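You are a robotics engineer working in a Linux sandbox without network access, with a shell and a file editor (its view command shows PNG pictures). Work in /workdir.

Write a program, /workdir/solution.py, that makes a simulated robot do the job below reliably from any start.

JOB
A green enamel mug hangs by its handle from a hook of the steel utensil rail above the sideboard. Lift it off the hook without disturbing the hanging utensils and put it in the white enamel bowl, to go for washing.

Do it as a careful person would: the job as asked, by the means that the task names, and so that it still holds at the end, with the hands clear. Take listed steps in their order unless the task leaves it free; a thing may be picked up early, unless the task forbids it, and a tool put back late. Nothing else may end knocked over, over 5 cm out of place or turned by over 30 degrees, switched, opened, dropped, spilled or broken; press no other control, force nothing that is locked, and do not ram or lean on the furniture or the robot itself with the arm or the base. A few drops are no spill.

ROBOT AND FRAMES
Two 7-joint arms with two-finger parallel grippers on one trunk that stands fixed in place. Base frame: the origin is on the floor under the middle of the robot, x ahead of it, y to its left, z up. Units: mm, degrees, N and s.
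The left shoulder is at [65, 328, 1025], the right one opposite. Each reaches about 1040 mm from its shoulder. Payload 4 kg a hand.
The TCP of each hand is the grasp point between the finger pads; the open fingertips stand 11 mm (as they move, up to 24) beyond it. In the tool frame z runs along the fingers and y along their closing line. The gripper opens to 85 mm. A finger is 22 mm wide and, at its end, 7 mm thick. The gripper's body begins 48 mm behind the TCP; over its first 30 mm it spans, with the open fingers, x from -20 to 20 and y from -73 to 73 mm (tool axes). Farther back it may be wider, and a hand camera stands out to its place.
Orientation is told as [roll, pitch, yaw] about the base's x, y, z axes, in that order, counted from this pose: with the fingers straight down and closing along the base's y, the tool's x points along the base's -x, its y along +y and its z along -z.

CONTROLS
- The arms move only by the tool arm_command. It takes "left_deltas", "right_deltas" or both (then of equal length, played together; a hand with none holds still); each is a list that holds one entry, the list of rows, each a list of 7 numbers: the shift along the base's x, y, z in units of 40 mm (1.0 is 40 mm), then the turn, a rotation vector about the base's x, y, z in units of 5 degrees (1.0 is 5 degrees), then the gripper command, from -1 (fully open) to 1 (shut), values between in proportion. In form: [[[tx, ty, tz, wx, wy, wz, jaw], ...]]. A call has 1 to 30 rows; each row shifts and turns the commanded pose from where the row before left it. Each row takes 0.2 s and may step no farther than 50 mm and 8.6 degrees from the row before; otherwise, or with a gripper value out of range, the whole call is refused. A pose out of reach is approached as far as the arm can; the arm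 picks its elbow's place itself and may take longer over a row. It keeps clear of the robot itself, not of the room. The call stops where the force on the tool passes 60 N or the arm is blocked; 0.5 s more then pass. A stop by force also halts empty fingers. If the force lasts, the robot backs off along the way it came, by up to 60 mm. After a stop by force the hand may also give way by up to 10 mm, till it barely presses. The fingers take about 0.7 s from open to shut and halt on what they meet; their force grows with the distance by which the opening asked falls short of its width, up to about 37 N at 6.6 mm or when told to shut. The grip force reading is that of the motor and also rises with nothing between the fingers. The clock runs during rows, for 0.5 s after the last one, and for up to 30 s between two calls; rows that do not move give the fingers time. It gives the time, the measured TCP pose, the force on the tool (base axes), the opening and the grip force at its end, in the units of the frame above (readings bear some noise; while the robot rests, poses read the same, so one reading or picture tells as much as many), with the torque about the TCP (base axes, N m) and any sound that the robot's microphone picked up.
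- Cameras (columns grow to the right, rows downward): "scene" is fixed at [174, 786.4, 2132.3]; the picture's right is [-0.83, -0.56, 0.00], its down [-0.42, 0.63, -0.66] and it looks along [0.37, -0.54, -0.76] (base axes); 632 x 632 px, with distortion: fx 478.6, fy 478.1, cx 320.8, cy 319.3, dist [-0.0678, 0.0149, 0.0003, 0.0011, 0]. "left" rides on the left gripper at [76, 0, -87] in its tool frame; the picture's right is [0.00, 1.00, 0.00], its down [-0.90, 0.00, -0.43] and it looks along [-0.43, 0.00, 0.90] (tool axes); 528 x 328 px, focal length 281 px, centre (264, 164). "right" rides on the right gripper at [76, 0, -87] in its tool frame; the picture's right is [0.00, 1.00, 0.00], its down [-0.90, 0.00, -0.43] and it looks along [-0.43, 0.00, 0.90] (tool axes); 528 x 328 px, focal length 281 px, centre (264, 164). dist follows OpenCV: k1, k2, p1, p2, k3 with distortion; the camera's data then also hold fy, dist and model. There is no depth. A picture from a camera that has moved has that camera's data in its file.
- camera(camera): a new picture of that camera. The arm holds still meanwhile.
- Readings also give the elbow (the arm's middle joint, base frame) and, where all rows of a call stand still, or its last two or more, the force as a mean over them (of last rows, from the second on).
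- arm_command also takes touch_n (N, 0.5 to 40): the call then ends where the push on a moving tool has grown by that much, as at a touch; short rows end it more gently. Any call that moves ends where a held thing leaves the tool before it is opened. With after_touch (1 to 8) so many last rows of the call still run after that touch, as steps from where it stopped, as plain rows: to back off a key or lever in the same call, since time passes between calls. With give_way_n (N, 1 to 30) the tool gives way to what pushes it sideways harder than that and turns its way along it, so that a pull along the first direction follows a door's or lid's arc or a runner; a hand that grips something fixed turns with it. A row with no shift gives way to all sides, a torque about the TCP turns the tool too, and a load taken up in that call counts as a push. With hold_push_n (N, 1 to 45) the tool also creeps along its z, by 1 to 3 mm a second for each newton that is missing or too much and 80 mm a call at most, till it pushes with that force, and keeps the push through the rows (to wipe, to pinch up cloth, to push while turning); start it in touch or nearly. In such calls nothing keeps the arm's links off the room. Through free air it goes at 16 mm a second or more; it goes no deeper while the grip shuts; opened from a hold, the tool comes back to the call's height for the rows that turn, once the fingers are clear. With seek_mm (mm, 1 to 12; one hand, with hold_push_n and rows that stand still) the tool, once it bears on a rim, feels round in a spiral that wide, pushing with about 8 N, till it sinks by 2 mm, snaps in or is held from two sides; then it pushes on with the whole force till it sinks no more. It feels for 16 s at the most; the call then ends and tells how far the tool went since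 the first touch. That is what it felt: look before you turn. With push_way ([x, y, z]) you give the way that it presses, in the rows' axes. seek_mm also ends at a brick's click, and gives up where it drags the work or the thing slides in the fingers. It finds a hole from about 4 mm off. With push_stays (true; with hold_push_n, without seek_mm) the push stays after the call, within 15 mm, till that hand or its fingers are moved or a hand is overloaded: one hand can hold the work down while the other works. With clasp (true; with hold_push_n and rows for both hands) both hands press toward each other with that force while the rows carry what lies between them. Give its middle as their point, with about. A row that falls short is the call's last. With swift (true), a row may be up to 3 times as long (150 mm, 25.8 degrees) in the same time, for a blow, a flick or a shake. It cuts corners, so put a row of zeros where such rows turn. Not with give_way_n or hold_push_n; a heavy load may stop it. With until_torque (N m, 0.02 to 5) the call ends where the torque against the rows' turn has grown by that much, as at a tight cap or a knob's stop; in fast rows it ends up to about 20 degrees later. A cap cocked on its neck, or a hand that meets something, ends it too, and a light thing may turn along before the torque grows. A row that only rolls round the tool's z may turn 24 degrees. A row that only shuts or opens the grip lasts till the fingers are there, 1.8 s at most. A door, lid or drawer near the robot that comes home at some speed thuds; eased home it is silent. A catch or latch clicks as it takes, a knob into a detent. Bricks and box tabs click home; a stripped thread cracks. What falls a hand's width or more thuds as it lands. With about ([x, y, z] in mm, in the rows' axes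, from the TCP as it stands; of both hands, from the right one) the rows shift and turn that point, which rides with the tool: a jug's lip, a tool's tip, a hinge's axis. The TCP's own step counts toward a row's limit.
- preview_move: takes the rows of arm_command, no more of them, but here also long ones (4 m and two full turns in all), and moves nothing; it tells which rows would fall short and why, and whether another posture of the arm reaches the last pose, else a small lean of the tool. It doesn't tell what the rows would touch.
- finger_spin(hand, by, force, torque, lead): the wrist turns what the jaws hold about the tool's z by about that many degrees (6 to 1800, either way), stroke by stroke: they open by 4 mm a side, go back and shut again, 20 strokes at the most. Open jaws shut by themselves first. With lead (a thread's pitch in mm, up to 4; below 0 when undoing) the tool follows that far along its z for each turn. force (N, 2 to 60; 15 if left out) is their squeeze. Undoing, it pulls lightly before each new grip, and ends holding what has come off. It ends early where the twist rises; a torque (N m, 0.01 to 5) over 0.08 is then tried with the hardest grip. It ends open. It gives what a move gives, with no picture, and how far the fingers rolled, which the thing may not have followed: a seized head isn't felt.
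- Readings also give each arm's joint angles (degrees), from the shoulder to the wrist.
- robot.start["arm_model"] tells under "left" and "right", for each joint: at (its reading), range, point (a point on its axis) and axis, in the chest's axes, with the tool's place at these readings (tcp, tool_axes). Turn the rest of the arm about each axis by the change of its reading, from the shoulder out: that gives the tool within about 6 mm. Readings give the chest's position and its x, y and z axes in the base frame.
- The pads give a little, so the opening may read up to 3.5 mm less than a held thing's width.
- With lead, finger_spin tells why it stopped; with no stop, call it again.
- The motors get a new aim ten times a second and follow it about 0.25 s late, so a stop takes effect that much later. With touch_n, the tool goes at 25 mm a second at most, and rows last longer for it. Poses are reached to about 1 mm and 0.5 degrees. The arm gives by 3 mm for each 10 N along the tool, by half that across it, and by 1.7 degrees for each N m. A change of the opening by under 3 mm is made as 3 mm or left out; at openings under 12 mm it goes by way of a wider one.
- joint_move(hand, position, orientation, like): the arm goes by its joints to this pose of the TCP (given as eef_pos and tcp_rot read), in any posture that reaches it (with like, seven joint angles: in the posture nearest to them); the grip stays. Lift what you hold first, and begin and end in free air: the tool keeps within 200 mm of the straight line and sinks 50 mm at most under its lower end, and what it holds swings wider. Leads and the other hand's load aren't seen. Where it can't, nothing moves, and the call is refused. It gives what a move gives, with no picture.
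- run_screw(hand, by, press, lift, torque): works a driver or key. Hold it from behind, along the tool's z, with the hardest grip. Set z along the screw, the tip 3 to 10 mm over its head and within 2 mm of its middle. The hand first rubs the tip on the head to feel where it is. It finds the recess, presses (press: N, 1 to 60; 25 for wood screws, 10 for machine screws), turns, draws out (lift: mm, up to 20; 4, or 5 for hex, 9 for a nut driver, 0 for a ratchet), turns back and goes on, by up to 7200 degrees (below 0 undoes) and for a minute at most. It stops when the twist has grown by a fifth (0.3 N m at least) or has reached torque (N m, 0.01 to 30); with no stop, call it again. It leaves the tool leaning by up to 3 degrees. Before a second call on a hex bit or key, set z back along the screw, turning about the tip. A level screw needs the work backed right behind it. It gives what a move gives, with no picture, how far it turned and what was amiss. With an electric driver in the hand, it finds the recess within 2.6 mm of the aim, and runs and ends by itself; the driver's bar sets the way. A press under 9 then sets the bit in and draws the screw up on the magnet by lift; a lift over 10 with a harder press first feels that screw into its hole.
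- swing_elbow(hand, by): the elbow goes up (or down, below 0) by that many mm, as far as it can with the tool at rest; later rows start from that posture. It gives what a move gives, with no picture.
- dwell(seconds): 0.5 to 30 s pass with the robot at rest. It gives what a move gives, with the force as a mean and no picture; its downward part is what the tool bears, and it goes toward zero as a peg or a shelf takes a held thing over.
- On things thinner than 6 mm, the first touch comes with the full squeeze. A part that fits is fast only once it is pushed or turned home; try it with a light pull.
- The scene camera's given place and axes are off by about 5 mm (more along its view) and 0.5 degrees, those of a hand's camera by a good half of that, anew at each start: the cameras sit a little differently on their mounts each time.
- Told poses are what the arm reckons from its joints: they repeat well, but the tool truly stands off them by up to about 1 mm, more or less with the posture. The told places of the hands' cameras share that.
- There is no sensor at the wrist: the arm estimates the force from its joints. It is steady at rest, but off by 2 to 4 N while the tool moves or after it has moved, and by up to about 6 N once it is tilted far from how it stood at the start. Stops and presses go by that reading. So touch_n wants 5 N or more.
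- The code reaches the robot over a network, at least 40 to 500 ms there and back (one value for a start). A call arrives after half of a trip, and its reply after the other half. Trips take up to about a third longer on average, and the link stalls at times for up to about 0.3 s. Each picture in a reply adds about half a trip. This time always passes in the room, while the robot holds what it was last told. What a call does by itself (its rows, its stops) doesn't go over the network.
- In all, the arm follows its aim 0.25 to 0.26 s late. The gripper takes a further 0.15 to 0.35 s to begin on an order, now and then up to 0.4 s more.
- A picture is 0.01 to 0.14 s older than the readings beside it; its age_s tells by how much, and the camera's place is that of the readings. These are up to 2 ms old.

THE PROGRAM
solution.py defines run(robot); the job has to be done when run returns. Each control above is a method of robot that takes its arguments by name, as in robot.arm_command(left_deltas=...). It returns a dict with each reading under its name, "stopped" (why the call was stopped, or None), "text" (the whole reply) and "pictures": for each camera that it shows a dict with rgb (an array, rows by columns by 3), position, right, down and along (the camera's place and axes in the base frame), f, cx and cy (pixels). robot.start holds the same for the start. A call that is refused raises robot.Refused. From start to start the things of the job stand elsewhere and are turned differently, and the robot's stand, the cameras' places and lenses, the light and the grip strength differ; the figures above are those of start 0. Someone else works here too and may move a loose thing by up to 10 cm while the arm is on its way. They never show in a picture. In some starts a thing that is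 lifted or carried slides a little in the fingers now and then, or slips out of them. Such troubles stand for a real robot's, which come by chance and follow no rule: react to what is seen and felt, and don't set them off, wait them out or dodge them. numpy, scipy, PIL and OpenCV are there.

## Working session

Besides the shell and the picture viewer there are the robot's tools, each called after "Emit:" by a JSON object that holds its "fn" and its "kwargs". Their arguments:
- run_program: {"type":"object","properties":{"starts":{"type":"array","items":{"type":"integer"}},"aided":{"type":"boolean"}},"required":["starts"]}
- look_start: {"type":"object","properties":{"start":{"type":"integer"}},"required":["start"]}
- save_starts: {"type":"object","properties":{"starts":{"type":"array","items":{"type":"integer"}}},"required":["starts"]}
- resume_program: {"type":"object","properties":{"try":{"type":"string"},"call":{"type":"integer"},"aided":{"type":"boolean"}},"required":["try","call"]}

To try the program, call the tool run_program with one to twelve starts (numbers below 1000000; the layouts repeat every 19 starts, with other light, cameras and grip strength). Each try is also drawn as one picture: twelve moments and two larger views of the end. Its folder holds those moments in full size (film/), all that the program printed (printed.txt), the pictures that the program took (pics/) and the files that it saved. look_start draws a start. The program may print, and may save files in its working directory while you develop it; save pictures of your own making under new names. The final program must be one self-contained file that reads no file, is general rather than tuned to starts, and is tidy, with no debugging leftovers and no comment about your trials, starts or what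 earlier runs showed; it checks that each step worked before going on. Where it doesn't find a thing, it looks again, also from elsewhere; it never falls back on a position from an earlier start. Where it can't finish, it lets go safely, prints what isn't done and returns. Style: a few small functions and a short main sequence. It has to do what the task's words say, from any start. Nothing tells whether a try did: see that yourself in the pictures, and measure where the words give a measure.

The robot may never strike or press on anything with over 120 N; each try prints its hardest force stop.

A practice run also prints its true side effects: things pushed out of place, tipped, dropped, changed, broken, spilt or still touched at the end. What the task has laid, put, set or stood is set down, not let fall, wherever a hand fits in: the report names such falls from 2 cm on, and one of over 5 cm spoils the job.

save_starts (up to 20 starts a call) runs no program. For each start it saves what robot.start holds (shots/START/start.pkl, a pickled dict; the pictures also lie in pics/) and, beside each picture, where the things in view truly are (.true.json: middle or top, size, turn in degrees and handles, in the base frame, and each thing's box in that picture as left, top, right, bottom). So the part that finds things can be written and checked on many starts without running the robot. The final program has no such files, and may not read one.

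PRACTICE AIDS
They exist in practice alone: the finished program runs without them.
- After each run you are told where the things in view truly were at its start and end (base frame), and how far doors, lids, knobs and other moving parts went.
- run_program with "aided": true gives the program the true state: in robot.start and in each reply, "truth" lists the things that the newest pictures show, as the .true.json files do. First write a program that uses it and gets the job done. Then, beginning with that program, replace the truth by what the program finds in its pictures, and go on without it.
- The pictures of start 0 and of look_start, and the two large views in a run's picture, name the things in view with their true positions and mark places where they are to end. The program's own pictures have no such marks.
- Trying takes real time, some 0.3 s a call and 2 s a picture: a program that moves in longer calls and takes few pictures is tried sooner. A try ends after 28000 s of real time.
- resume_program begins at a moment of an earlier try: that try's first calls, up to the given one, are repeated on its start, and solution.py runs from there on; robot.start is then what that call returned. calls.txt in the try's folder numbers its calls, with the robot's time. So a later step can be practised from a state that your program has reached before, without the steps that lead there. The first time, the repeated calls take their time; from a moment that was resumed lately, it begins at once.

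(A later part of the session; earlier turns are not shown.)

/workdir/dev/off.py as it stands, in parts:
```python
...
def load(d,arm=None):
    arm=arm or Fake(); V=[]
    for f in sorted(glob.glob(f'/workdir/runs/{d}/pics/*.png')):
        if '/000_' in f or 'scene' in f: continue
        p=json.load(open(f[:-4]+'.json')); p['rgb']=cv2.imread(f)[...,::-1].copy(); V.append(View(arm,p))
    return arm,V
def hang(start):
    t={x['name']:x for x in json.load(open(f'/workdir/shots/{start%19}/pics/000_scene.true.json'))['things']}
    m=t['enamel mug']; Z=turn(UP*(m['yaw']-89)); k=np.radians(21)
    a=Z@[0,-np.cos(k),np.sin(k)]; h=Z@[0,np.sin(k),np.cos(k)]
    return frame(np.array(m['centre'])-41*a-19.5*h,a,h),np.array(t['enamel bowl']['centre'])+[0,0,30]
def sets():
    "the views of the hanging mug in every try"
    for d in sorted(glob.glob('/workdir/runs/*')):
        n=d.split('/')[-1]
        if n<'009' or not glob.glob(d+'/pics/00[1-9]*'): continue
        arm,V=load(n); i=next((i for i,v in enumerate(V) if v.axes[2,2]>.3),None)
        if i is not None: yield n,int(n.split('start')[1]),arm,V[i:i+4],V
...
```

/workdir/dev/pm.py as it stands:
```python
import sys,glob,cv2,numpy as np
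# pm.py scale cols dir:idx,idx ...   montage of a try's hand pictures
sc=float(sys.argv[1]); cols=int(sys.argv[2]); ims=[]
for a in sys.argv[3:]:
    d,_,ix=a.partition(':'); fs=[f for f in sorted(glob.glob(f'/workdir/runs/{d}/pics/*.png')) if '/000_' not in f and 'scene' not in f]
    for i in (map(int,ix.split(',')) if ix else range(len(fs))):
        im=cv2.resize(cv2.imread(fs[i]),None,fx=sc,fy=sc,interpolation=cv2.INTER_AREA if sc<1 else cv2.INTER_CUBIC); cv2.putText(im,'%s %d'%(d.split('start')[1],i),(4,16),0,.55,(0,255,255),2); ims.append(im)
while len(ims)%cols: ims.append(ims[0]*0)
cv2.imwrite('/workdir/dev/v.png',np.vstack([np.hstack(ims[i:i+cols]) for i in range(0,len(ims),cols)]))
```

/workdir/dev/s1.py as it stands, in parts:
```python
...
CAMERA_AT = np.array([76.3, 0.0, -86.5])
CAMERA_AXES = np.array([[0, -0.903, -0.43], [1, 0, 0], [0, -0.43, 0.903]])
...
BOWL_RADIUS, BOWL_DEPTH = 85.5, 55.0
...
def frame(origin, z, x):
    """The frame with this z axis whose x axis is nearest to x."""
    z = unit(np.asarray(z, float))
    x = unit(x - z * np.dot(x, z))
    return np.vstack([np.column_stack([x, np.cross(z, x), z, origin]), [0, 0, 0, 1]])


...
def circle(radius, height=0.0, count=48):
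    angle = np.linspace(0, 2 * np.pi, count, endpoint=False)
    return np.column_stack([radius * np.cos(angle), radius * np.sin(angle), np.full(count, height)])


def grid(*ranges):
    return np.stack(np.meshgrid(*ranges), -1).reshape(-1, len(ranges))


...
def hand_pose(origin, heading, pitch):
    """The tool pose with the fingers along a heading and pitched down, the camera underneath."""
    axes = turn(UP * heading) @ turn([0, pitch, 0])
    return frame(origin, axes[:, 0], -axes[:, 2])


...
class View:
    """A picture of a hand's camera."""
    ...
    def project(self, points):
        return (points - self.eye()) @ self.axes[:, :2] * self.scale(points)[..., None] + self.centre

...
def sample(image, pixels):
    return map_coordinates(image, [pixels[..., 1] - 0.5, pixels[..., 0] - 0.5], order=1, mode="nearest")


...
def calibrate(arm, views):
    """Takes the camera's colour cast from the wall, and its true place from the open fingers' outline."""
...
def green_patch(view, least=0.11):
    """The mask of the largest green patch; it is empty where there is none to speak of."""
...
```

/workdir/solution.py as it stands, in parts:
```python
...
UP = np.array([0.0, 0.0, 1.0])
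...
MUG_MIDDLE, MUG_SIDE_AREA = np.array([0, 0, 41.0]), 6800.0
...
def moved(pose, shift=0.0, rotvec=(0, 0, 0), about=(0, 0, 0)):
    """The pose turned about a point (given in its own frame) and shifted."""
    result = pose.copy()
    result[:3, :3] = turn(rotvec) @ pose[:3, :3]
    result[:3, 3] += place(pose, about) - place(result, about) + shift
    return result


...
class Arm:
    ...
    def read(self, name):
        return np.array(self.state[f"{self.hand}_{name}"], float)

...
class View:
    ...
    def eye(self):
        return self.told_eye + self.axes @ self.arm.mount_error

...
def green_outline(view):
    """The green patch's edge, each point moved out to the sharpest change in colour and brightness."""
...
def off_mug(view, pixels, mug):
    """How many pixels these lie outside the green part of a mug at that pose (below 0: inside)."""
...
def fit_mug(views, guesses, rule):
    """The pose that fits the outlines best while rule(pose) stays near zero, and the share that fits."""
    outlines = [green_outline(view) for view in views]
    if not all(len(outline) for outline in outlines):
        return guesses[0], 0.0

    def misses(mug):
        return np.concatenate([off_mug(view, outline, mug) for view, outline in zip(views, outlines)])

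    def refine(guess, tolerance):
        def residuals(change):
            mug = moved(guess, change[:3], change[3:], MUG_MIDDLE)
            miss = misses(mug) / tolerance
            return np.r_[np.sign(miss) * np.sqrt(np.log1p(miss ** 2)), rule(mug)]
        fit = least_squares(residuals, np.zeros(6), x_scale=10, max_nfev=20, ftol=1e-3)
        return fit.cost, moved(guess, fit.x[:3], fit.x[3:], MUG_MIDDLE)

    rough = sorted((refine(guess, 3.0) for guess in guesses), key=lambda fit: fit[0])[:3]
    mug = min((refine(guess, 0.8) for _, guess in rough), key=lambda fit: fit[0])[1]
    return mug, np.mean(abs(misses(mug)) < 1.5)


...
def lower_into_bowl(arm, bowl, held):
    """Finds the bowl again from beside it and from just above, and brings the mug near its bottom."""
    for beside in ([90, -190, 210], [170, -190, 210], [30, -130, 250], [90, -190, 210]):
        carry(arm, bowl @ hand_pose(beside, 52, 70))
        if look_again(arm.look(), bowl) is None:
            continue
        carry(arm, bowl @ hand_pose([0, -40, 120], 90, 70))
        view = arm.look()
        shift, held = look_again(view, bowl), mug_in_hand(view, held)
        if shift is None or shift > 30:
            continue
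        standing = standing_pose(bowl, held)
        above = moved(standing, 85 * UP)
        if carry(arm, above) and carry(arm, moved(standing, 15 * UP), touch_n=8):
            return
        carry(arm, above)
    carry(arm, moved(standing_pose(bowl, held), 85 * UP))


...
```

Emit:
{"fn": "run_program", "kwargs": {"starts": [110,105,107,108,109,111,112,113]}}

```text
start 110: the program ran to its end; ended at 70 s after 28 calls; force stops 0; side effects: none; picture: runs/013_start110/film.png
truly, at the start (base frame, mm): enamel mug middle [709.0, -516.0, 1558.0], turned 44.0 degrees; enamel bowl middle [537.0, -250.0, 886.0], turned 47.0 degrees; rechargeable cell middle [278.0, -487.0, 871.0], turned -55.0 degrees; sprung minus contact middle [370.0, -582.0, 893.0], slid to -0.0 (shut 0.0, open 4.0); lantern charger middle [580.0, -438.0, 870.0], turned -135.0 degrees; lantern middle [643.0, -148.0, 971.0], turned -135.0 degrees; lantern switch middle [596.0, -127.0, 900.0], turned to -9.0 degrees (shut -9.0, open 9.0); cell charger middle [403.0, -615.0, 878.0], turned -135.0 degrees; hibiscus drawer middle [787.0, -324.0, 1164.0], slid to 0.0 (shut 0.0, open 117.0); mace drawer middle [787.0, -324.0, 1064.0], slid to 0.0 (shut 0.0, open 117.0); match drawer middle [387.0, -462.0, 721.0], slid to 0.0 (shut 0.0, open 281.0); cardamom drawer middle [787.0, -324.0, 1264.0], slid to 0.0 (shut 0.0, open 117.0); lantern charger cord middle [694.0, -529.0, 888.0]
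truly, at the end (base frame, mm): enamel mug middle [537.0, -237.0, 900.0], turned 91.0 degrees; enamel bowl middle [537.0, -249.0, 886.0], turned 48.0 degrees; lantern charger middle [580.0, -438.0, 870.0], turned -135.0 degrees; lantern middle [643.0, -148.0, 971.0], turned -135.0 degrees; lantern switch middle [596.0, -127.0, 900.0], turned to -9.0 degrees (shut -9.0, open 9.0); mace drawer middle [787.0, -324.0, 1064.0], slid to 0.0 (shut 0.0, open 117.0); hibiscus drawer middle [787.0, -324.0, 1164.0], slid to 0.0 (shut 0.0, open 117.0); cell charger middle [403.0, -615.0, 878.0], turned -135.0 degrees; match drawer middle [387.0, -462.0, 721.0], slid to 0.0 (shut 0.0, open 281.0); cardamom drawer middle [787.0, -324.0, 1264.0], slid to 0.0 (shut 0.0, open 117.0); garlic drawer middle [882.0, -228.0, 1064.0], slid to 0.0 (shut 0.0, open 117.0); cell charger cord middle [533.0, -689.0, 888.0]; lemon grass drawer middle [882.0, -228.0, 1164.0], slid to 0.0 (shut 0.0, open 117.0); bulb drawer middle [707.0, -142.0, 721.0], slid to 0.0 (shut 0.0, open 281.0); selim pod drawer middle [787.0, -324.0, 1364.0], slid to 0.0 (shut 0.0, open 117.0)
truly, parts that move: sprung minus contact slides from 0 (shut) to 4 (open) mm: -0 at the start, -0 to -0 on the way, -0 at the end; lantern switch turns from -9 (shut) to 9 (open) degrees: -9 at the start, -9 to -9 on the way, -9 at the end; hibiscus drawer slides from 0 (shut) to 117 (open) mm: 0 at the start, 0 to 0 on the way, 0 at the end; mace drawer slides from 0 (shut) to 117 (open) mm: 0 at the start, 0 to 0 on the way, 0 at the end; match drawer slides from 0 (shut) to 281 (open) mm: 0 at the start, 0 to 0 on the way, 0 at the end; cardamom drawer slides from 0 (shut) to 117 (open) mm: 0 at the start, 0 to 0 on the way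, 0 at the end; selim pod drawer slides from 0 (shut) to 117 (open) mm: 0 at the start, 0 to 0 on the way, 0 at the end; coriander drawer slides from 0 (shut) to 117 (open) mm: 0 at the start, 0 to 0 on the way, 0 at the end
bowl left [847.7 494.5 832.9] 0.41
bowl right [ 528.5 -246.9  918.6] 0.85
mug [ 730.4 -494.1 1523.3] 0.7
mug [ 730.9 -493.5 1525.3] 0.61 [-2.9  5.6 -1.9]
mug [ 730.1 -493.1 1525.1] 0.6 [-2.9  5.6 -1.9]
rim [ 534.9 -251.4  921.6] 0.92
rim [ 534.9 -249.1  921.6] 0.97
held [-1.7  0.3  0.8] 34.3 0.57
touch -7.199999999999999 78.3 [-2.5  0.   1.1] stopped in row 11 (right hand): the force on the tool changed by as much as was asked; the commanded pose now lies on the row's line, as far along as the tool got
rim [ 535.4 -250.4  918.9] 0.93
green 0.28
Done: the mug is in the bowl.

start 105: the program ran to its end; ended at 50 s after 25 calls; force stops 0; side effects: none; picture: runs/013_start105/film.png
truly, at the start (base frame, mm): enamel mug middle [666.0, 337.0, 1558.0], turned 89.0 degrees; enamel bowl middle [316.0, 304.0, 886.0], turned 170.0 degrees; hibiscus drawer middle [585.0, 528.0, 1164.0], slid to 0.0 (shut 0.0, open 117.0); lantern middle [360.0, 550.0, 971.0], turned -90.0 degrees; mace drawer middle [585.0, 528.0, 1064.0], slid to 0.0 (shut 0.0, open 117.0); lantern charger middle [520.0, 300.0, 870.0], turned -90.0 degrees; lantern switch middle [311.0, 532.0, 900.0], turned to -9.0 degrees (shut -9.0, open 9.0); cardamom drawer middle [585.0, 528.0, 1264.0], slid to 0.0 (shut 0.0, open 117.0); dispenser bottle middle [612.0, -610.0, 1114.0], turned -115.0 degrees; lantern charger plug middle [708.0, 320.0, 1000.0], turned -90.0 degrees; lantern charger wall switch middle [707.0, 254.0, 999.0], turned to 9.0 degrees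 (shut -9.0, open 9.0); selim pod drawer middle [585.0, 528.0, 1364.0], slid to 0.0 (shut 0.0, open 117.0); lantern charger cord middle [664.0, 317.0, 888.0]; sprung minus contact middle [474.0, 50.0, 893.0], slid to -0.0 (shut 0.0, open 4.0); rechargeable cell middle [341.0, 52.0, 871.0], turned -10.0 degrees; lemon grass drawer middle [585.0, 663.0, 1164.0], slid to 0.0 (shut 0.0, open 117.0)
truly, at the end (base frame, mm): enamel mug middle [306.0, 314.0, 900.0], turned 141.0 degrees; enamel bowl middle [315.0, 305.0, 886.0], turned 170.0 degrees; rechargeable cell middle [341.0, 52.0, 871.0], turned -10.0 degrees; lantern charger middle [520.0, 300.0, 870.0], turned -90.0 degrees; cell charger middle [520.0, 50.0, 878.0], turned -90.0 degrees; lantern switch middle [311.0, 532.0, 900.0], turned to -9.0 degrees (shut -9.0, open 9.0); match drawer middle [400.0, 147.0, 721.0], slid to 0.0 (shut 0.0, open 281.0); dispenser bottle middle [612.0, -610.0, 1114.0], turned -115.0 degrees; lantern middle [360.0, 550.0, 971.0], turned -90.0 degrees; lantern charger cord middle [664.0, 317.0, 888.0]; lantern charger wall switch middle [707.0, 254.0, 999.0], turned to 9.0 degrees (shut -9.0, open 9.0); lantern charger plug middle [708.0, 320.0, 1000.0], turned -90.0 degrees; mace drawer middle [585.0, 528.0, 1064.0], slid to 0.0 (shut 0.0, open 117.0); cell charger cord middle [664.0, 89.0, 888.0]; cell charger plug middle [708.0, 100.0, 1000.0], turned -90.0 degrees; hibiscus drawer middle [585.0, 528.0, 1164.0], slid to 0.0 (shut 0.0, open 117.0)
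truly, parts that move: hibiscus drawer slides from 0 (shut) to 117 (open) mm: 0 at the start, 0 to 0 on the way, 0 at the end; mace drawer slides from 0 (shut) to 117 (open) mm: 0 at the start, 0 to 0 on the way, 0 at the end; lantern switch turns from -9 (shut) to 9 (open) degrees: -9 at the start, -9 to -9 on the way, -9 at the end; cardamom drawer slides from 0 (shut) to 117 (open) mm: 0 at the start, 0 to 0 on the way, 0 at the end; lantern charger wall switch turns from -9 (shut) to 9 (open) degrees: 9 at the start, 9 to 9 on the way, 9 at the end; selim pod drawer slides from 0 (shut) to 117 (open) mm: 0 at the start, 0 to 0 on the way, 0 at the end; sprung minus contact slides from 0 (shut) to 4 (open) mm: -0 at the start, -0 to -0 on the way, -0 at the end; lemon grass drawer slides from 0 (shut) to 117 (open) mm: 0 at the start, 0 to 0 on the way, 0 at the end
bowl left [315.2 301.5 917.1] 1.0
mug [ 665.7  365.  1525.3] 0.92
mug [ 665.   365.5 1526.3] 0.75 [ 0.  -0.4  3.4]
mug [ 665.3  366.5 1526.9] 0.68 [ 0.  -0.4  3.4]
rim [315.8 302.9 916.8] 0.95
rim [315.5 305.  915.3] 0.88
held [-3.3  1.5  8.2] 42.4 0.58
touch 0.5999999999999996 77.2 [-0.4 -1.3  0.3] stopped in row 8 (left hand): the force on the tool changed by as much as was asked; the commanded pose now lies on the row's line, as far along as the tool got
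rim [315.4 303.5 917.1] 0.88
green 0.33
Done: the mug is in the bowl.

start 107: the program ran to its end; ended at 45 s after 26 calls; force stops 0; side effects: none; picture: runs/013_start107/film.png
truly, at the start (base frame, mm): enamel mug middle [716.0, -313.0, 1558.0], turned 89.0 degrees; enamel bowl middle [359.0, -311.0, 886.0], turned -87.0 degrees; basil drawer middle [635.0, 283.0, 1164.0], slid to 0.0 (shut 0.0, open 117.0); vanilla drawer middle [635.0, 283.0, 1064.0], slid to 0.0 (shut 0.0, open 117.0); sesame drawer middle [635.0, 418.0, 1164.0], slid to 0.0 (shut 0.0, open 117.0); tamarind drawer middle [635.0, 418.0, 1064.0], slid to 0.0 (shut 0.0, open 117.0); dried shrimp drawer middle [635.0, 283.0, 1264.0], slid to 0.0 (shut 0.0, open 117.0); locust bean drawer middle [635.0, 418.0, 1264.0], slid to 0.0 (shut 0.0, open 117.0); lantern middle [410.0, -100.0, 971.0], turned -90.0 degrees; lantern switch middle [361.0, -118.0, 900.0], turned to -9.0 degrees (shut -9.0, open 9.0); mint drawer middle [635.0, 148.0, 1164.0], slid to 0.0 (shut 0.0, open 117.0); allspice drawer middle [635.0, 148.0, 1064.0], slid to 0.0 (shut 0.0, open 117.0); lantern charger middle [570.0, -350.0, 870.0], turned -90.0 degrees; hibiscus drawer middle [635.0, -122.0, 1164.0], slid to 0.0 (shut 0.0, open 117.0); mustard seed drawer middle [635.0, 553.0, 1164.0], slid to 0.0 (shut 0.0, open 117.0); mace drawer middle [635.0, -122.0, 1064.0], slid to 0.0 (shut 0.0, open 117.0)
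truly, at the end (base frame, mm): enamel mug middle [350.0, -301.0, 900.0], turned 136.0 degrees; enamel bowl middle [359.0, -311.0, 886.0], turned -87.0 degrees; basil drawer middle [635.0, 283.0, 1164.0], slid to 0.0 (shut 0.0, open 117.0); rechargeable cell middle [391.0, -598.0, 871.0], turned -10.0 degrees; vanilla drawer middle [635.0, 283.0, 1064.0], slid to 0.0 (shut 0.0, open 117.0); sesame drawer middle [635.0, 418.0, 1164.0], slid to 0.0 (shut 0.0, open 117.0); tamarind drawer middle [635.0, 418.0, 1064.0], slid to 0.0 (shut 0.0, open 117.0); lantern charger middle [570.0, -350.0, 870.0], turned -90.0 degrees; dried shrimp drawer middle [635.0, 283.0, 1264.0], slid to 0.0 (shut 0.0, open 117.0); locust bean drawer middle [635.0, 418.0, 1264.0], slid to 0.0 (shut 0.0, open 117.0); sprung minus contact middle [524.0, -600.0, 893.0], slid to -0.0 (shut 0.0, open 4.0); lantern switch middle [361.0, -118.0, 900.0], turned to -9.0 degrees (shut -9.0, open 9.0); lantern middle [410.0, -100.0, 971.0], turned -90.0 degrees; mint drawer middle [635.0, 148.0, 1164.0], slid to 0.0 (shut 0.0, open 117.0); allspice drawer middle [635.0, 148.0, 1064.0], slid to 0.0 (shut 0.0, open 117.0); mustard seed drawer middle [635.0, 553.0, 1164.0], slid to 0.0 (shut 0.0, open 117.0)
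truly, parts that move: basil drawer slides from 0 (shut) to 117 (open) mm: 0 at the start, 0 to 0 on the way, 0 at the end; vanilla drawer slides from 0 (shut) to 117 (open) mm: 0 at the start, 0 to 0 on the way, 0 at the end; sesame drawer slides from 0 (shut) to 117 (open) mm: 0 at the start, 0 to 0 on the way, 0 at the end; tamarind drawer slides from 0 (shut) to 117 (open) mm: 0 at the start, 0 to 0 on the way, 0 at the end; dried shrimp drawer slides from 0 (shut) to 117 (open) mm: 0 at the start, 0 to 0 on the way, 0 at the end; locust bean drawer slides from 0 (shut) to 117 (open) mm: 0 at the start, 0 to 0 on the way, 0 at the end; lantern switch turns from -9 (shut) to 9 (open) degrees: -9 at the start, -9 to -9 on the way, -9 at the end; mint drawer slides from 0 (shut) to 117 (open) mm: 0 at the start, 0 to 0 on the way, 0 at the end
bowl left [523.8 716.8 873.6] 0.29
bowl right [ 360.2 -310.1  918.8] 0.98
mug [ 713.3 -286.1 1526.7] 0.86
mug [ 714.9 -285.1 1527.5] 0.71 [-0.7  0.3  1.2]
mug [ 715.7 -284.  1527.7] 0.61 [-0.7  0.3  1.2]
rim [ 361.4 -313.1  921.2] 0.9
rim [ 359.  -310.8  919.7] 1.0
held [ 0.4 -0.1 -0.3] 35.3 0.55
touch -3.6000000000000014 78.4 [-0.4  0.7 -0.9] stopped in row 9 (right hand): the force on the tool changed by as much as was asked; the commanded pose now lies on the row's line, as far along as the tool got
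rim [ 359.2 -309.9  917.9] 0.84
green 0.26
Done: the mug is in the bowl.

start 108: the program ran to its end; ended at 48 s after 25 calls; force stops 0; side effects: none; picture: runs/013_start108/film.png
truly, at the start (base frame, mm): enamel mug middle [666.0, 337.0, 1558.0], turned 89.0 degrees; enamel bowl middle [330.0, 357.0, 886.0], turned 11.0 degrees; hibiscus drawer middle [585.0, 528.0, 1164.0], slid to 0.0 (shut 0.0, open 117.0); lantern middle [360.0, 550.0, 971.0], turned -90.0 degrees; mace drawer middle [585.0, 528.0, 1064.0], slid to 0.0 (shut 0.0, open 117.0); lantern charger middle [520.0, 300.0, 870.0], turned -90.0 degrees; lantern switch middle [311.0, 532.0, 900.0], turned to -9.0 degrees (shut -9.0, open 9.0); cardamom drawer middle [585.0, 528.0, 1264.0], slid to 0.0 (shut 0.0, open 117.0); dispenser bottle middle [612.0, -610.0, 1114.0], turned -115.0 degrees; selim pod drawer middle [585.0, 528.0, 1364.0], slid to 0.0 (shut 0.0, open 117.0); lantern charger cord middle [664.0, 317.0, 888.0]; sprung minus contact middle [474.0, 50.0, 893.0], slid to -0.0 (shut 0.0, open 4.0); rechargeable cell middle [341.0, 52.0, 871.0], turned -10.0 degrees; lemon grass drawer middle [585.0, 663.0, 1164.0], slid to 0.0 (shut 0.0, open 117.0); garlic drawer middle [585.0, 663.0, 1064.0], slid to 0.0 (shut 0.0, open 117.0); star anise drawer middle [585.0, 663.0, 1264.0], slid to 0.0 (shut 0.0, open 117.0)
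truly, at the end (base frame, mm): enamel mug middle [321.0, 365.0, 900.0], turned 140.0 degrees; enamel bowl middle [329.0, 358.0, 886.0], turned 10.0 degrees; lantern charger middle [520.0, 300.0, 870.0], turned -90.0 degrees; rechargeable cell middle [341.0, 52.0, 871.0], turned -10.0 degrees; lantern switch middle [311.0, 532.0, 900.0], turned to -9.0 degrees (shut -9.0, open 9.0); lantern middle [360.0, 550.0, 971.0], turned -90.0 degrees; dispenser bottle middle [612.0, -610.0, 1114.0], turned -115.0 degrees; cell charger middle [520.0, 50.0, 878.0], turned -90.0 degrees; match drawer middle [400.0, 147.0, 721.0], slid to 0.0 (shut 0.0, open 281.0); mace drawer middle [585.0, 528.0, 1064.0], slid to 0.0 (shut 0.0, open 117.0); lantern charger cord middle [664.0, 317.0, 888.0]; hibiscus drawer middle [585.0, 528.0, 1164.0], slid to 0.0 (shut 0.0, open 117.0); cell charger plug middle [708.0, 100.0, 1000.0], turned -90.0 degrees; cell charger cord middle [664.0, 89.0, 888.0]; cardamom drawer middle [585.0, 528.0, 1264.0], slid to 0.0 (shut 0.0, open 117.0)
truly, parts that move: hibiscus drawer slides from 0 (shut) to 117 (open) mm: 0 at the start, 0 to 0 on the way, 0 at the end; mace drawer slides from 0 (shut) to 117 (open) mm: 0 at the start, 0 to 0 on the way, 0 at the end; lantern switch turns from -9 (shut) to 9 (open) degrees: -9 at the start, -9 to -9 on the way, -9 at the end; cardamom drawer slides from 0 (shut) to 117 (open) mm: 0 at the start, 0 to 0 on the way, 0 at the end; selim pod drawer slides from 0 (shut) to 117 (open) mm: 0 at the start, 0 to 0 on the way, 0 at the end; sprung minus contact slides from 0 (shut) to 4 (open) mm: -0 at the start, -0 to -0 on the way, -0 at the end; lemon grass drawer slides from 0 (shut) to 117 (open) mm: 0 at the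 start, 0 to 0 on the way, 0 at the end; garlic drawer slides from 0 (shut) to 117 (open) mm: 0 at the start, 0 to 0 on the way, 0 at the end
bowl left [333.3 357.4 913. ] 1.0
mug [ 665.1  366.5 1524.5] 0.84
mug [ 665.8  367.7 1525.3] 0.73 [-0.8 -2.4 -2. ]
mug [ 665.9  366.6 1526.7] 0.67 [-1.5 -0.2 -2.8]
rim [332.4 357.4 918.4] 0.9
rim [330.3 357.3 918.4] 0.97
held [ 1.7  1.2 -0.1] 34.2 0.53
touch -3.8000000000000007 77.7 [ 0.9  0.1 -2.9] stopped in row 9 (left hand): the force on the tool changed by as much as was asked; the commanded pose now lies on the row's line, as far along as the tool got
rim [329.9 358.2 917.8] 0.8
green 0.28
Done: the mug is in the bowl.

start 109: the program ran to its end; ended at 50 s after 25 calls; force stops 0; side effects: none; picture: runs/013_start109/film.png
truly, at the start (base frame, mm): enamel mug middle [666.0, 337.0, 1558.0], turned 89.0 degrees; enamel bowl middle [329.0, 235.0, 886.0], turned 172.0 degrees; hibiscus drawer middle [585.0, 528.0, 1164.0], slid to 0.0 (shut 0.0, open 117.0); lantern middle [360.0, 550.0, 971.0], turned -90.0 degrees; mace drawer middle [585.0, 528.0, 1064.0], slid to 0.0 (shut 0.0, open 117.0); lantern charger middle [520.0, 300.0, 870.0], turned -90.0 degrees; lantern switch middle [311.0, 532.0, 900.0], turned to -9.0 degrees (shut -9.0, open 9.0); cardamom drawer middle [585.0, 528.0, 1264.0], slid to 0.0 (shut 0.0, open 117.0); dispenser bottle middle [612.0, -610.0, 1114.0], turned -115.0 degrees; lantern charger wall switch middle [707.0, 254.0, 999.0], turned to 9.0 degrees (shut -9.0, open 9.0); selim pod drawer middle [585.0, 528.0, 1364.0], slid to 0.0 (shut 0.0, open 117.0); lantern charger cord middle [664.0, 317.0, 888.0]; sprung minus contact middle [474.0, 50.0, 893.0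], slid to -0.0 (shut 0.0, open 4.0); rechargeable cell middle [341.0, 52.0, 871.0], turned -10.0 degrees; lemon grass drawer middle [585.0, 663.0, 1164.0], slid to 0.0 (shut 0.0, open 117.0); star anise drawer middle [585.0, 663.0, 1264.0], slid to 0.0 (shut 0.0, open 117.0)
truly, at the end (base frame, mm): enamel mug middle [320.0, 245.0, 900.0], turned 136.0 degrees; enamel bowl middle [329.0, 235.0, 886.0], turned 172.0 degrees; rechargeable cell middle [341.0, 52.0, 871.0], turned -10.0 degrees; cell charger middle [520.0, 50.0, 878.0], turned -90.0 degrees; lantern charger middle [520.0, 300.0, 870.0], turned -90.0 degrees; match drawer middle [400.0, 147.0, 721.0], slid to 0.0 (shut 0.0, open 281.0); dispenser bottle middle [612.0, -610.0, 1114.0], turned -115.0 degrees; cell charger plug middle [708.0, 100.0, 1000.0], turned -90.0 degrees; cell charger cord middle [664.0, 89.0, 888.0]; lantern charger wall switch middle [707.0, 254.0, 999.0], turned to 9.0 degrees (shut -9.0, open 9.0); cell charger wall switch middle [707.0, 34.0, 999.0], turned to 9.0 degrees (shut -9.0, open 9.0); lantern switch middle [311.0, 532.0, 900.0], turned to -9.0 degrees (shut -9.0, open 9.0); lantern charger cord middle [664.0, 317.0, 888.0]; lantern charger plug middle [708.0, 320.0, 1000.0], turned -90.0 degrees; lantern middle [360.0, 550.0, 971.0], turned -90.0 degrees
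truly, parts that move: hibiscus drawer slides from 0 (shut) to 117 (open) mm: 0 at the start, 0 to 0 on the way, 0 at the end; mace drawer slides from 0 (shut) to 117 (open) mm: 0 at the start, 0 to 0 on the way, 0 at the end; lantern switch turns from -9 (shut) to 9 (open) degrees: -9 at the start, -9 to -9 on the way, -9 at the end; cardamom drawer slides from 0 (shut) to 117 (open) mm: 0 at the start, 0 to 0 on the way, 0 at the end; lantern charger wall switch turns from -9 (shut) to 9 (open) degrees: 9 at the start, 9 to 9 on the way, 9 at the end; selim pod drawer slides from 0 (shut) to 117 (open) mm: 0 at the start, 0 to 0 on the way, 0 at the end; sprung minus contact slides from 0 (shut) to 4 (open) mm: -0 at the start, -0 to -0 on the way, -0 at the end; lemon grass drawer slides from 0 (shut) to 117 (open) mm: 0 at the start, 0 to 0 on the way, 0 at the end
bowl left [328.1 230.8 910.7] 1.0
mug [ 665.3  365.8 1524.8] 0.84
mug [ 666.   367.5 1526.8] 0.73 [1.9 2.5 0.2]
mug [ 666.1  368.1 1526.9] 0.68 [1.9 2.5 0.2]
rim [329.7 236.7 917.3] 0.96
rim [329.4 235.8 917. ] 0.89
held [ 1.4 -0.4 -1. ] 33.2 0.6
touch -2.6000000000000014 78.4 [ 3.  -0.3  1.9] stopped in row 8 (left hand): the force on the tool changed by as much as was asked; the commanded pose now lies on the row's line, as far along as the tool got
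rim [329.3 235.2 916.7] 0.88
green 0.27
Done: the mug is in the bowl.

start 111: the program ran to its end; ended at 43 s after 25 calls; force stops 0; side effects: none; picture: runs/013_start111/film.png
truly, at the start (base frame, mm): enamel mug middle [666.0, 337.0, 1558.0], turned 89.0 degrees; enamel bowl middle [337.0, 331.0, 886.0], turned -6.0 degrees; hibiscus drawer middle [585.0, 528.0, 1164.0], slid to 0.0 (shut 0.0, open 117.0); lantern middle [360.0, 550.0, 971.0], turned -90.0 degrees; mace drawer middle [585.0, 528.0, 1064.0], slid to 0.0 (shut 0.0, open 117.0); lantern charger middle [520.0, 300.0, 870.0], turned -90.0 degrees; lantern switch middle [311.0, 532.0, 900.0], turned to -9.0 degrees (shut -9.0, open 9.0); cardamom drawer middle [585.0, 528.0, 1264.0], slid to 0.0 (shut 0.0, open 117.0); dispenser bottle middle [612.0, -610.0, 1114.0], turned -115.0 degrees; lantern charger plug middle [708.0, 320.0, 1000.0], turned -90.0 degrees; selim pod drawer middle [585.0, 528.0, 1364.0], slid to 0.0 (shut 0.0, open 117.0); lantern charger cord middle [664.0, 317.0, 888.0]; sprung minus contact middle [474.0, 50.0, 893.0], slid to -0.0 (shut 0.0, open 4.0); rechargeable cell middle [341.0, 52.0, 871.0], turned -10.0 degrees; lemon grass drawer middle [585.0, 663.0, 1164.0], slid to 0.0 (shut 0.0, open 117.0); garlic drawer middle [585.0, 663.0, 1064.0], slid to 0.0 (shut 0.0, open 117.0)
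truly, at the end (base frame, mm): enamel mug middle [329.0, 340.0, 900.0], turned 136.0 degrees; enamel bowl middle [337.0, 331.0, 886.0], turned -5.0 degrees; lantern charger middle [520.0, 300.0, 870.0], turned -90.0 degrees; rechargeable cell middle [341.0, 52.0, 871.0], turned -10.0 degrees; lantern switch middle [311.0, 532.0, 900.0], turned to -9.0 degrees (shut -9.0, open 9.0); lantern middle [360.0, 550.0, 971.0], turned -90.0 degrees; cell charger middle [520.0, 50.0, 878.0], turned -90.0 degrees; dispenser bottle middle [612.0, -610.0, 1114.0], turned -115.0 degrees; match drawer middle [400.0, 147.0, 721.0], slid to 0.0 (shut 0.0, open 281.0); lantern charger cord middle [664.0, 317.0, 888.0]; lantern charger plug middle [708.0, 320.0, 1000.0], turned -90.0 degrees; mace drawer middle [585.0, 528.0, 1064.0], slid to 0.0 (shut 0.0, open 117.0); lantern charger wall switch middle [707.0, 254.0, 999.0], turned to 9.0 degrees (shut -9.0, open 9.0); hibiscus drawer middle [585.0, 528.0, 1164.0], slid to 0.0 (shut 0.0, open 117.0); cell charger plug middle [708.0, 100.0, 1000.0], turned -90.0 degrees; cell charger cord middle [664.0, 89.0, 888.0]
truly, parts that move: hibiscus drawer slides from 0 (shut) to 117 (open) mm: 0 at the start, 0 to 0 on the way, 0 at the end; mace drawer slides from 0 (shut) to 117 (open) mm: 0 at the start, 0 to 0 on the way, 0 at the end; lantern switch turns from -9 (shut) to 9 (open) degrees: -9 at the start, -9 to -9 on the way, -9 at the end; cardamom drawer slides from 0 (shut) to 117 (open) mm: 0 at the start, 0 to 0 on the way, 0 at the end; selim pod drawer slides from 0 (shut) to 117 (open) mm: 0 at the start, 0 to 0 on the way, 0 at the end; sprung minus contact slides from 0 (shut) to 4 (open) mm: -0 at the start, -0 to -0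 on the way, -0 at the end; lemon grass drawer slides from 0 (shut) to 117 (open) mm: 0 at the start, 0 to 0 on the way, 0 at the end; garlic drawer slides from 0 (shut) to 117 (open) mm: 0 at the start, 0 to 0 on the way, 0 at the end
bowl left [336.2 326.7 911.9] 1.0
mug [ 667.1  367.1 1522.3] 0.77
mug [ 665.4  368.5 1523.5] 0.5 [ 2.9  0.2 -3.9]
mug [ 666.3  368.4 1526.3] 0.55 [ 2.7  2.7 -2.6]
rim [336.9 332.1 915.8] 0.96
rim [337.7 331.5 917. ] 1.0
held [-0.1  0.3  1. ] 34.5 0.65
touch -2.6999999999999993 78.5 [ 0.9 -0.3 -0.9] stopped in row 8 (left hand): the force on the tool changed by as much as was asked; the commanded pose now lies on the row's line, as far along as the tool got
rim [337.9 333.  915.8] 0.88
green 0.24
Done: the mug is in the bowl.

start 112: the program ran to its end; ended at 48 s after 26 calls; force stops 0; side effects: none; picture: runs/013_start112/film.png
truly, at the start (base frame, mm): enamel mug middle [716.0, -313.0, 1558.0], turned 89.0 degrees; enamel bowl middle [361.0, -318.0, 886.0], turned 91.0 degrees; lantern middle [410.0, -100.0, 971.0], turned -90.0 degrees; lantern switch middle [361.0, -118.0, 900.0], turned to -9.0 degrees (shut -9.0, open 9.0); lantern charger middle [570.0, -350.0, 870.0], turned -90.0 degrees; cardamom drawer middle [635.0, -122.0, 1264.0], slid to 0.0 (shut 0.0, open 117.0); rechargeable cell middle [391.0, -598.0, 871.0], turned -10.0 degrees; sprung minus contact middle [524.0, -600.0, 893.0], slid to -0.0 (shut 0.0, open 4.0); black pepper drawer middle [635.0, 148.0, 1364.0], slid to 0.0 (shut 0.0, open 117.0); selim pod drawer middle [635.0, -122.0, 1364.0], slid to 0.0 (shut 0.0, open 117.0); lantern charger cord middle [714.0, -333.0, 888.0]; key drawer middle [450.0, 403.0, 721.0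], slid to 0.0 (shut 0.0, open 281.0); cell charger middle [570.0, -600.0, 878.0], turned -90.0 degrees; star anise drawer middle [635.0, 13.0, 1264.0], slid to 0.0 (shut 0.0, open 117.0); match drawer middle [450.0, -503.0, 721.0], slid to 0.0 (shut 0.0, open 281.0)
truly, at the end (base frame, mm): enamel mug middle [351.0, -308.0, 900.0], turned 137.0 degrees; enamel bowl middle [360.0, -317.0, 886.0], turned 91.0 degrees; rechargeable cell middle [391.0, -598.0, 871.0], turned -10.0 degrees; lantern charger middle [570.0, -350.0, 870.0], turned -90.0 degrees; sprung minus contact middle [524.0, -600.0, 893.0], slid to -0.0 (shut 0.0, open 4.0); lantern switch middle [361.0, -118.0, 900.0], turned to -9.0 degrees (shut -9.0, open 9.0); lantern middle [410.0, -100.0, 971.0], turned -90.0 degrees; allspice drawer middle [635.0, 148.0, 1064.0], slid to 0.0 (shut 0.0, open 117.0); cell charger middle [570.0, -600.0, 878.0], turned -90.0 degrees; mace drawer middle [635.0, -122.0, 1064.0], slid to 0.0 (shut 0.0, open 117.0); black pepper drawer middle [635.0, 148.0, 1364.0], slid to 0.0 (shut 0.0, open 117.0); garlic drawer middle [635.0, 13.0, 1064.0], slid to 0.0 (shut 0.0, open 117.0); key drawer middle [450.0, 403.0, 721.0], slid to 0.0 (shut 0.0, open 281.0); star anise drawer middle [635.0, 13.0, 1264.0], slid to 0.0 (shut 0.0, open 117.0); cardamom drawer middle [635.0, -122.0, 1264.0], slid to 0.0 (shut 0.0, open 117.0)
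truly, parts that move: lantern switch turns from -9 (shut) to 9 (open) degrees: -9 at the start, -9 to -9 on the way, -9 at the end; cardamom drawer slides from 0 (shut) to 117 (open) mm: 0 at the start, 0 to 0 on the way, 0 at the end; sprung minus contact slides from 0 (shut) to 4 (open) mm: -0 at the start, -0 to -0 on the way, -0 at the end; black pepper drawer slides from 0 (shut) to 117 (open) mm: 0 at the start, 0 to 0 on the way, 0 at the end; selim pod drawer slides from 0 (shut) to 117 (open) mm: 0 at the start, 0 to 0 on the way, 0 at the end; key drawer slides from 0 (shut) to 281 (open) mm: 0 at the start, 0 to 0 on the way, 0 at the end; star anise drawer slides from 0 (shut) to 117 (open) mm: 0 at the start, 0 to 0 on the way, 0 at the end; match drawer slides from 0 (shut) to 281 (open) mm: 0 at the start, 0 to 0 on the way, 0 at the end
bowl left [ 462.   539.3 1040.5] 0.3
bowl right [ 362.1 -320.3  915. ] 0.98
mug [ 714.3 -283.2 1524.2] 0.81
mug [ 715.6 -282.2 1526.3] 0.69 [ 2.6  0.6 -1.4]
mug [ 715.4 -281.8 1526.4] 0.63 [ 2.6  0.6 -1.4]
rim [ 361.5 -317.3  918.3] 0.92
rim [ 361.6 -317.2  918.3] 0.99
held [-1.4  0.5 -1.3] 35.0 0.57
touch -2.1000000000000014 77.9 [ 3.1 -0.1  3.2] stopped in row 9 (right hand): the force on the tool changed by as much as was asked; the commanded pose now lies on the row's line, as far along as the tool got
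rim [ 360.3 -316.3  917.7] 0.84
green 0.29
Done: the mug is in the bowl.

start 113: the program ran to its end; ended at 63 s after 36 calls; force stops 0; side effects: none; picture: runs/013_start113/film.png
truly, at the start (base frame, mm): enamel mug middle [709.0, -516.0, 1558.0], turned 44.0 degrees; enamel bowl middle [441.0, -302.0, 886.0], turned -53.0 degrees; rechargeable cell middle [278.0, -487.0, 871.0], turned -55.0 degrees; sprung minus contact middle [370.0, -582.0, 893.0], slid to -0.0 (shut 0.0, open 4.0); lantern charger middle [580.0, -438.0, 870.0], turned -135.0 degrees; lantern middle [643.0, -148.0, 971.0], turned -135.0 degrees; lantern switch middle [596.0, -127.0, 900.0], turned to -9.0 degrees (shut -9.0, open 9.0); cell charger middle [403.0, -615.0, 878.0], turned -135.0 degrees; hibiscus drawer middle [787.0, -324.0, 1164.0], slid to 0.0 (shut 0.0, open 117.0); mace drawer middle [787.0, -324.0, 1064.0], slid to 0.0 (shut 0.0, open 117.0); match drawer middle [387.0, -462.0, 721.0], slid to 0.0 (shut 0.0, open 281.0); cardamom drawer middle [787.0, -324.0, 1264.0], slid to 0.0 (shut 0.0, open 117.0); cell charger plug middle [571.0, -712.0, 1000.0], turned -135.0 degrees; lantern charger cord middle [694.0, -529.0, 888.0]
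truly, at the end (base frame, mm): enamel mug middle [442.0, -288.0, 900.0], turned 93.0 degrees; enamel bowl middle [441.0, -302.0, 886.0], turned -53.0 degrees; rechargeable cell middle [278.0, -487.0, 871.0], turned -55.0 degrees; lantern charger middle [580.0, -438.0, 870.0], turned -135.0 degrees; cell charger middle [403.0, -615.0, 878.0], turned -135.0 degrees; match drawer middle [387.0, -462.0, 721.0], slid to 0.0 (shut 0.0, open 281.0); lantern switch middle [596.0, -127.0, 900.0], turned to -9.0 degrees (shut -9.0, open 9.0); lantern middle [643.0, -148.0, 971.0], turned -135.0 degrees; lantern charger cord middle [694.0, -529.0, 888.0]; cell charger plug middle [571.0, -712.0, 1000.0], turned -135.0 degrees; cell charger cord middle [533.0, -689.0, 888.0]; mace drawer middle [787.0, -324.0, 1064.0], slid to 0.0 (shut 0.0, open 117.0); hibiscus drawer middle [787.0, -324.0, 1164.0], slid to 0.0 (shut 0.0, open 117.0)
truly, parts that move: sprung minus contact slides from 0 (shut) to 4 (open) mm: -0 at the start, -0 to -0 on the way, -0 at the end; lantern switch turns from -9 (shut) to 9 (open) degrees: -9 at the start, -9 to -9 on the way, -9 at the end; hibiscus drawer slides from 0 (shut) to 117 (open) mm: 0 at the start, 0 to 0 on the way, 0 at the end; mace drawer slides from 0 (shut) to 117 (open) mm: 0 at the start, 0 to 0 on the way, 0 at the end; match drawer slides from 0 (shut) to 281 (open) mm: 0 at the start, 0 to 0 on the way, 0 at the end; cardamom drawer slides from 0 (shut) to 117 (open) mm: 0 at the start, 0 to 0 on the way, 0 at the end; selim pod drawer slides from 0 (shut) to 117 (open) mm: 0 at the start, 0 to 0 on the way, 0 at the end; coriander drawer slides from 0 (shut) to 117 (open) mm: 0 at the start, 0 to 0 on the way, 0 at the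 end
bowl left [ 381.7  501.9 1058.4] 0.42
bowl right [ 437.4 -297.7  923.9] 0.99
mug [ 727.2 -496.3 1522.7] 0.89
mug [ 731.2 -493.4 1526.7] 0.56 [-3.4  0.   5. ]
mug [ 733.  -493.3 1528.5] 0.52 [-4.4  0.2  6.6]
rim [ 438.2 -310.7  924.2] 0.99
rim [ 440.6 -302.3  918.2] 0.42
held [ 1.1 -0.6 -2.9] 34.9 0.53
rim [ 435.4 -313.2  926. ] 0.93
rim [ 442.6 -303.9  914.3] 0.38
held [ 0.3 -0.2  0. ] 34.2 0.56
rim [ 441.5 -304.7  920.3] 0.94
rim [ 441.5 -303.3  916.1] 0.67
held [-0.2  0.1  0.4] 34.7 0.55
touch -2.5 78.0 [-0.8  3.5 -0.8] stopped in row 9 (right hand): the force on the tool changed by as much as was asked; the commanded pose now lies on the row's line, as far along as the tool got
rim [ 442.  -304.5  917.3] 0.87
green 0.34
Done: the mug is in the bowl.
```

```bash
cd /workdir; python dev/pm.py 0.7 4 013_start113:2,3,4,5,6,7,9,11 013_start111:1,2,3,4,6 013_start105:6 013_start109:6 013_start110:7
```

```text
(no output)
```

View /workdir/dev/v.png

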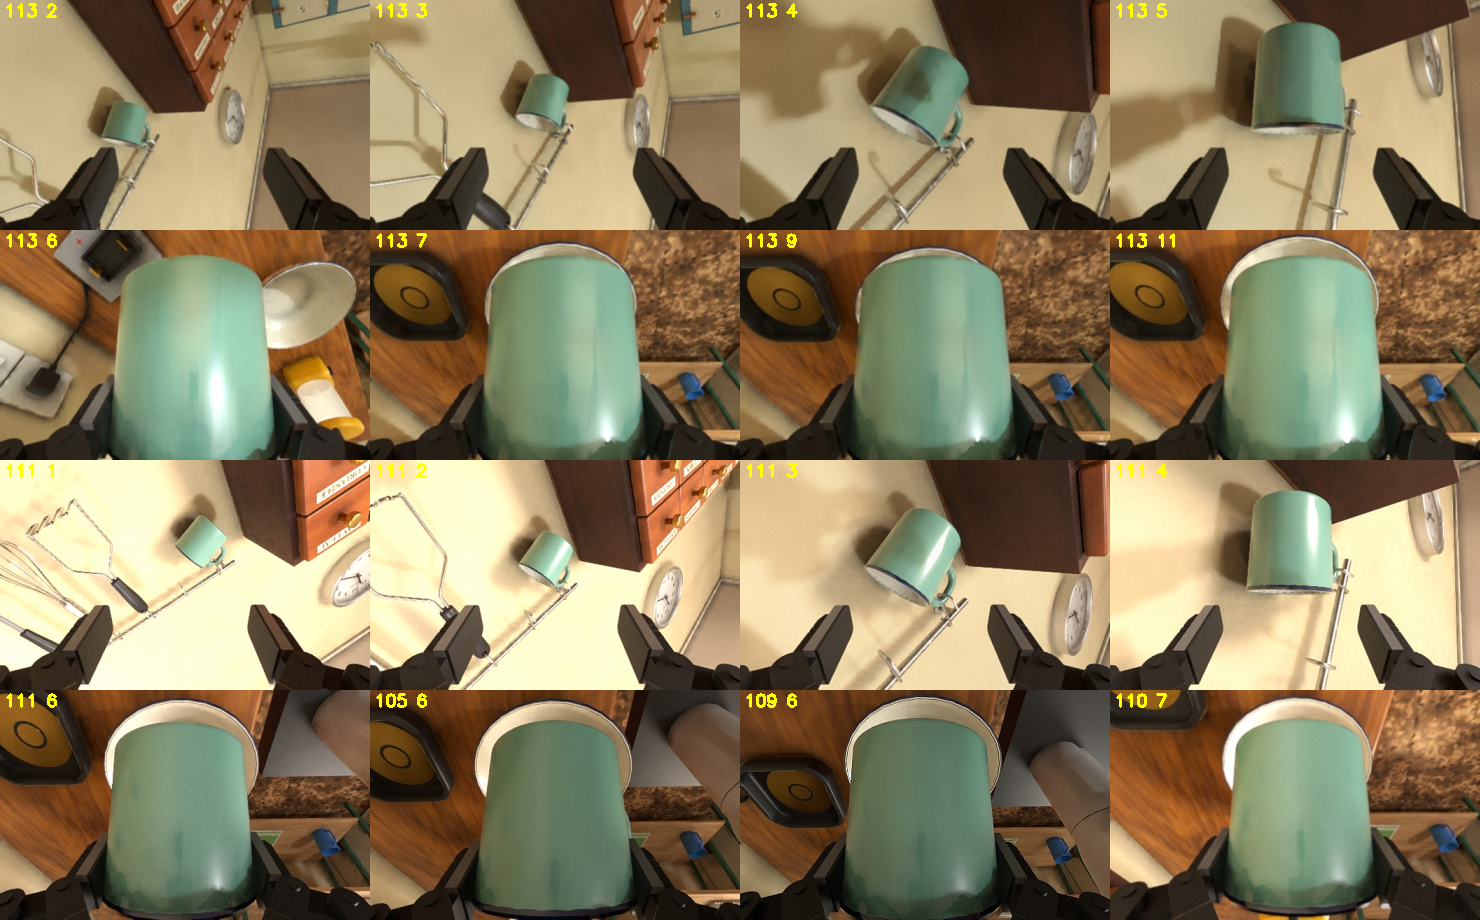

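```bash
cd /workdir/dev; cat t11.py; python t11.py 012_ 013_start113 013_start111 013_start107| tail -20; cat > t13.py <<'EOF'
from off import *
arm,V=load('013_start113'); calibrate(arm,V[2:6]); v=V[7]
hid=cv2.dilate(green_patch(v,0.16),np.ones((9,9))); hid[205:]=1
cam=frame(CAMERA_AT,CAMERA_AXES[:,2],CAMERA_AXES[:,0])
def view_at(T):
    C=T@cam; return View(arm,dict(rgb=v.rgb,position=C[:3,3],right=C[:3,0],down=C[:3,1],along=C[:3,2],f=v.focal,cx=264,cy=164))
def vis(T,d):
    w=view_at(T); p=w.project(circle(BOWL_RADIUS-4)+d);q=w.project(circle(BOWL_RADIUS+4)+d); ok=((q>1)&(q<w.size-1)).all(1)&(sample(hid,p)==0); return ok.mean()
for pitch,z in ((70,105),(70,120),(80,110)):
  for y in (-60,-40,-20):
        print(pitch,z,y,' '.join('%d:%.2f'%(x,min(vis(hand_pose([x,y,z],90,pitch),d) for d in grid([-8,8],[-8,8],[-8,8]))) for x in (0,30,50,70,90,110)))
EOF
python t13.py
```

```text
from off import *
ims=[];E=[]
for n,st,arm,V,_ in sets():
    if len(sys.argv)>1 and not any(k in n for k in sys.argv[1:]): continue
    T,B=hang(st); calibrate(arm,V[:1]); mask=green_patch(V[0]); middle=V[0].eye()+V[0].ray(patch_middle(mask))*V[0].focal*np.sqrt(MUG_SIDE_AREA/mask.sum()); o=[n,'rough',middle-place(T,MUG_MIDDLE)]
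    calibrate(arm,V[:2]); m,q=fit_mug(V[:2],[frame(middle-41*a,a,UP) for a in unit(circle(1,.4,8))],hanging); d=np.linalg.norm(difference(T,m),axis=1); o+=['%.2f'%arm.colour_cast,d,'%.2f'%q]
    for k in (3,4):
        calibrate(arm,V[:k]); m,q=fit_mug(V[:k],[m],hanging); o+=['%.2f'%q]
    R=V[3].axes@CAMERA_AXES.T; d=(place(m,[0,0,64])-place(T,[0,0,64]))@R; E.append(d); print(*o,d,difference(T,m)[1])
    ims.append(np.vstack([draw(v,m)[10:250,140:400] for v in V]))
print(np.mean(E,0),np.std(E,0)); cv2.imwrite('v.png',np.hstack(ims[-6:]))
012_start102 rough [ 0.7  4.2 12.5] -0.09 [3.4 0.9] 0.80 0.68 0.58 [-1.1  3.7  0.5] [-0.4 -0.3 -0.4]
012_start103 rough [-18.5  -2.6  -7. ] -0.11 [3.  0.9] 0.83 0.80 0.78 [ 0.7  1.6 -0.8] [ 0.8  0.2 -1.2]
012_start104 rough [-11.6   0.2   0.6] -0.12 [1.4 1.1] 0.92 0.74 0.67 [-1.2  2.3  0.3] [ 0.6 -0.1 -0.1]
012_start105 rough [-17.9  -3.8  -3. ] -0.14 [3.3 1.8] 0.93 0.77 0.69 [-1.8  1.3 -1.9] [ 0.1 -0.3 -0.7]
012_start106 rough [-18.9  -2.5  -2.3] -0.16 [2.9 1.2] 0.94 0.78 0.75 [-1.8  2.2 -0.6] [ 0.7 -0.5 -0.3]
012_start110 rough [-6.8  6.9 -2.4] -0.13 [1.9 1.9] 0.70 0.60 0.59 [ 0.7  0.6 -1. ] [-0.1 -0.7  0.1]
013_start107 rough [-17.4  -4.4  -0.6] -0.12 [5.4 1.2] 0.86 0.71 0.61 [-2.5  1.3 -1.9] [ 0.6 -0.2 -0.7]
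013_start111 rough [-2.3  1.7  3.9] -0.11 [3.2 1.4] 0.77 0.54 0.55 [-0.1  0.8 -0.4] [ 0.6 -0.1 -1. ]
013_start113 rough [-4.8  3.8 -0.6] -0.09 [5.2 0.8] 0.89 0.56 0.52 [-0.6  0.9  1.5] [ 1.6 -1.  -0.5]
[-0.9  1.6 -0.5] [1.  0.9 1. ]
70 105 -60 0:0.00 30:0.17 50:0.29 70:0.33 90:0.27 110:0.23
70 105 -40 0:0.12 30:0.25 50:0.35 70:0.33 90:0.23 110:0.21
70 105 -20 0:0.29 30:0.29 50:0.29 70:0.21 90:0.21 110:0.21
70 120 -60 0:0.00 30:0.15 50:0.27 70:0.35 90:0.40 110:0.29
70 120 -40 0:0.12 30:0.27 50:0.33 70:0.38 90:0.31 110:0.29
70 120 -20 0:0.27 30:0.25 50:0.27 70:0.27 90:0.25 110:0.25
80 110 -60 0:0.00 30:0.12 50:0.21 70:0.25 90:0.29 110:0.19
80 110 -40 0:0.00 30:0.17 50:0.25 70:0.29 90:0.27 110:0.19
80 110 -20 0:0.21 30:0.29 50:0.33 70:0.27 90:0.15 110:0.12
```

```bash
cd /workdir; python - <<'EOF'
s=open('solution.py').read()
s=s.replace("np.mean(abs(misses(mug)) < 1.5)","np.mean(abs(misses(mug)) < 2.5)").replace("hand_pose([0, -40, 120], 90, 70)","hand_pose([70, -45, 120], 90, 70)")
open('solution.py','w').write(s)
EOF
cd dev; cat > t14.py <<'EOF'
from off import *
for n,st,arm,V,_ in sets():
    if n<'012': continue
    T,B=hang(st); calibrate(arm,V); m,q=fit_mug(V,[T],hanging); O=[green_outline(v) for v in V]
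    sh=lambda m,k: np.mean(abs(np.concatenate([off_mug(v,o,m) for v,o in zip(V[:k],O)]))<2.5)
    print(n,*['%.2f'%sh(m,k) for k in (2,3,4)],'| 6mm off: %.2f %.2f'%tuple(max(sh(moved(m,d),k) for d in np.vstack([np.eye(3),-np.eye(3)])*6) for k in (2,4)),'| flipped %.2f'%fit_mug(V[:2],[moved(m,rotvec=UP*180,about=MUG_MIDDLE)],hanging)[1])
EOF
python t14.py
```

```text
012_start102 0.87 0.74 0.64 | 6mm off: 0.85 0.48 | flipped 0.55
012_start103 0.85 0.90 0.92 | 6mm off: 0.86 0.53 | flipped 0.52
012_start104 0.99 0.79 0.73 | 6mm off: 0.84 0.39 | flipped 0.56
012_start105 0.95 0.82 0.77 | 6mm off: 0.80 0.40 | flipped 0.53
012_start106 0.97 0.85 0.81 | 6mm off: 0.93 0.44 | flipped 0.61
012_start110 0.77 0.70 0.70 | 6mm off: 0.70 0.49 | flipped 0.44
013_start105 0.94 0.81 0.76 | 6mm off: 0.79 0.40 | flipped 0.57
013_start107 0.91 0.79 0.72 | 6mm off: 0.79 0.42 | flipped 0.53
013_start108 0.86 0.78 0.76 | 6mm off: 0.68 0.41 | flipped 0.49
013_start109 0.89 0.81 0.77 | 6mm off: 0.72 0.47 | flipped 0.53
013_start110 0.77 0.72 0.70 | 6mm off: 0.70 0.49 | flipped 0.43
013_start111 0.78 0.69 0.67 | 6mm off: 0.75 0.40 | flipped 0.50
013_start112 0.88 0.76 0.72 | 6mm off: 0.86 0.42 | flipped 0.52
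013_start113 0.64 0.73 0.69 | 6mm off: 0.82 0.50 | flipped 0.59
```

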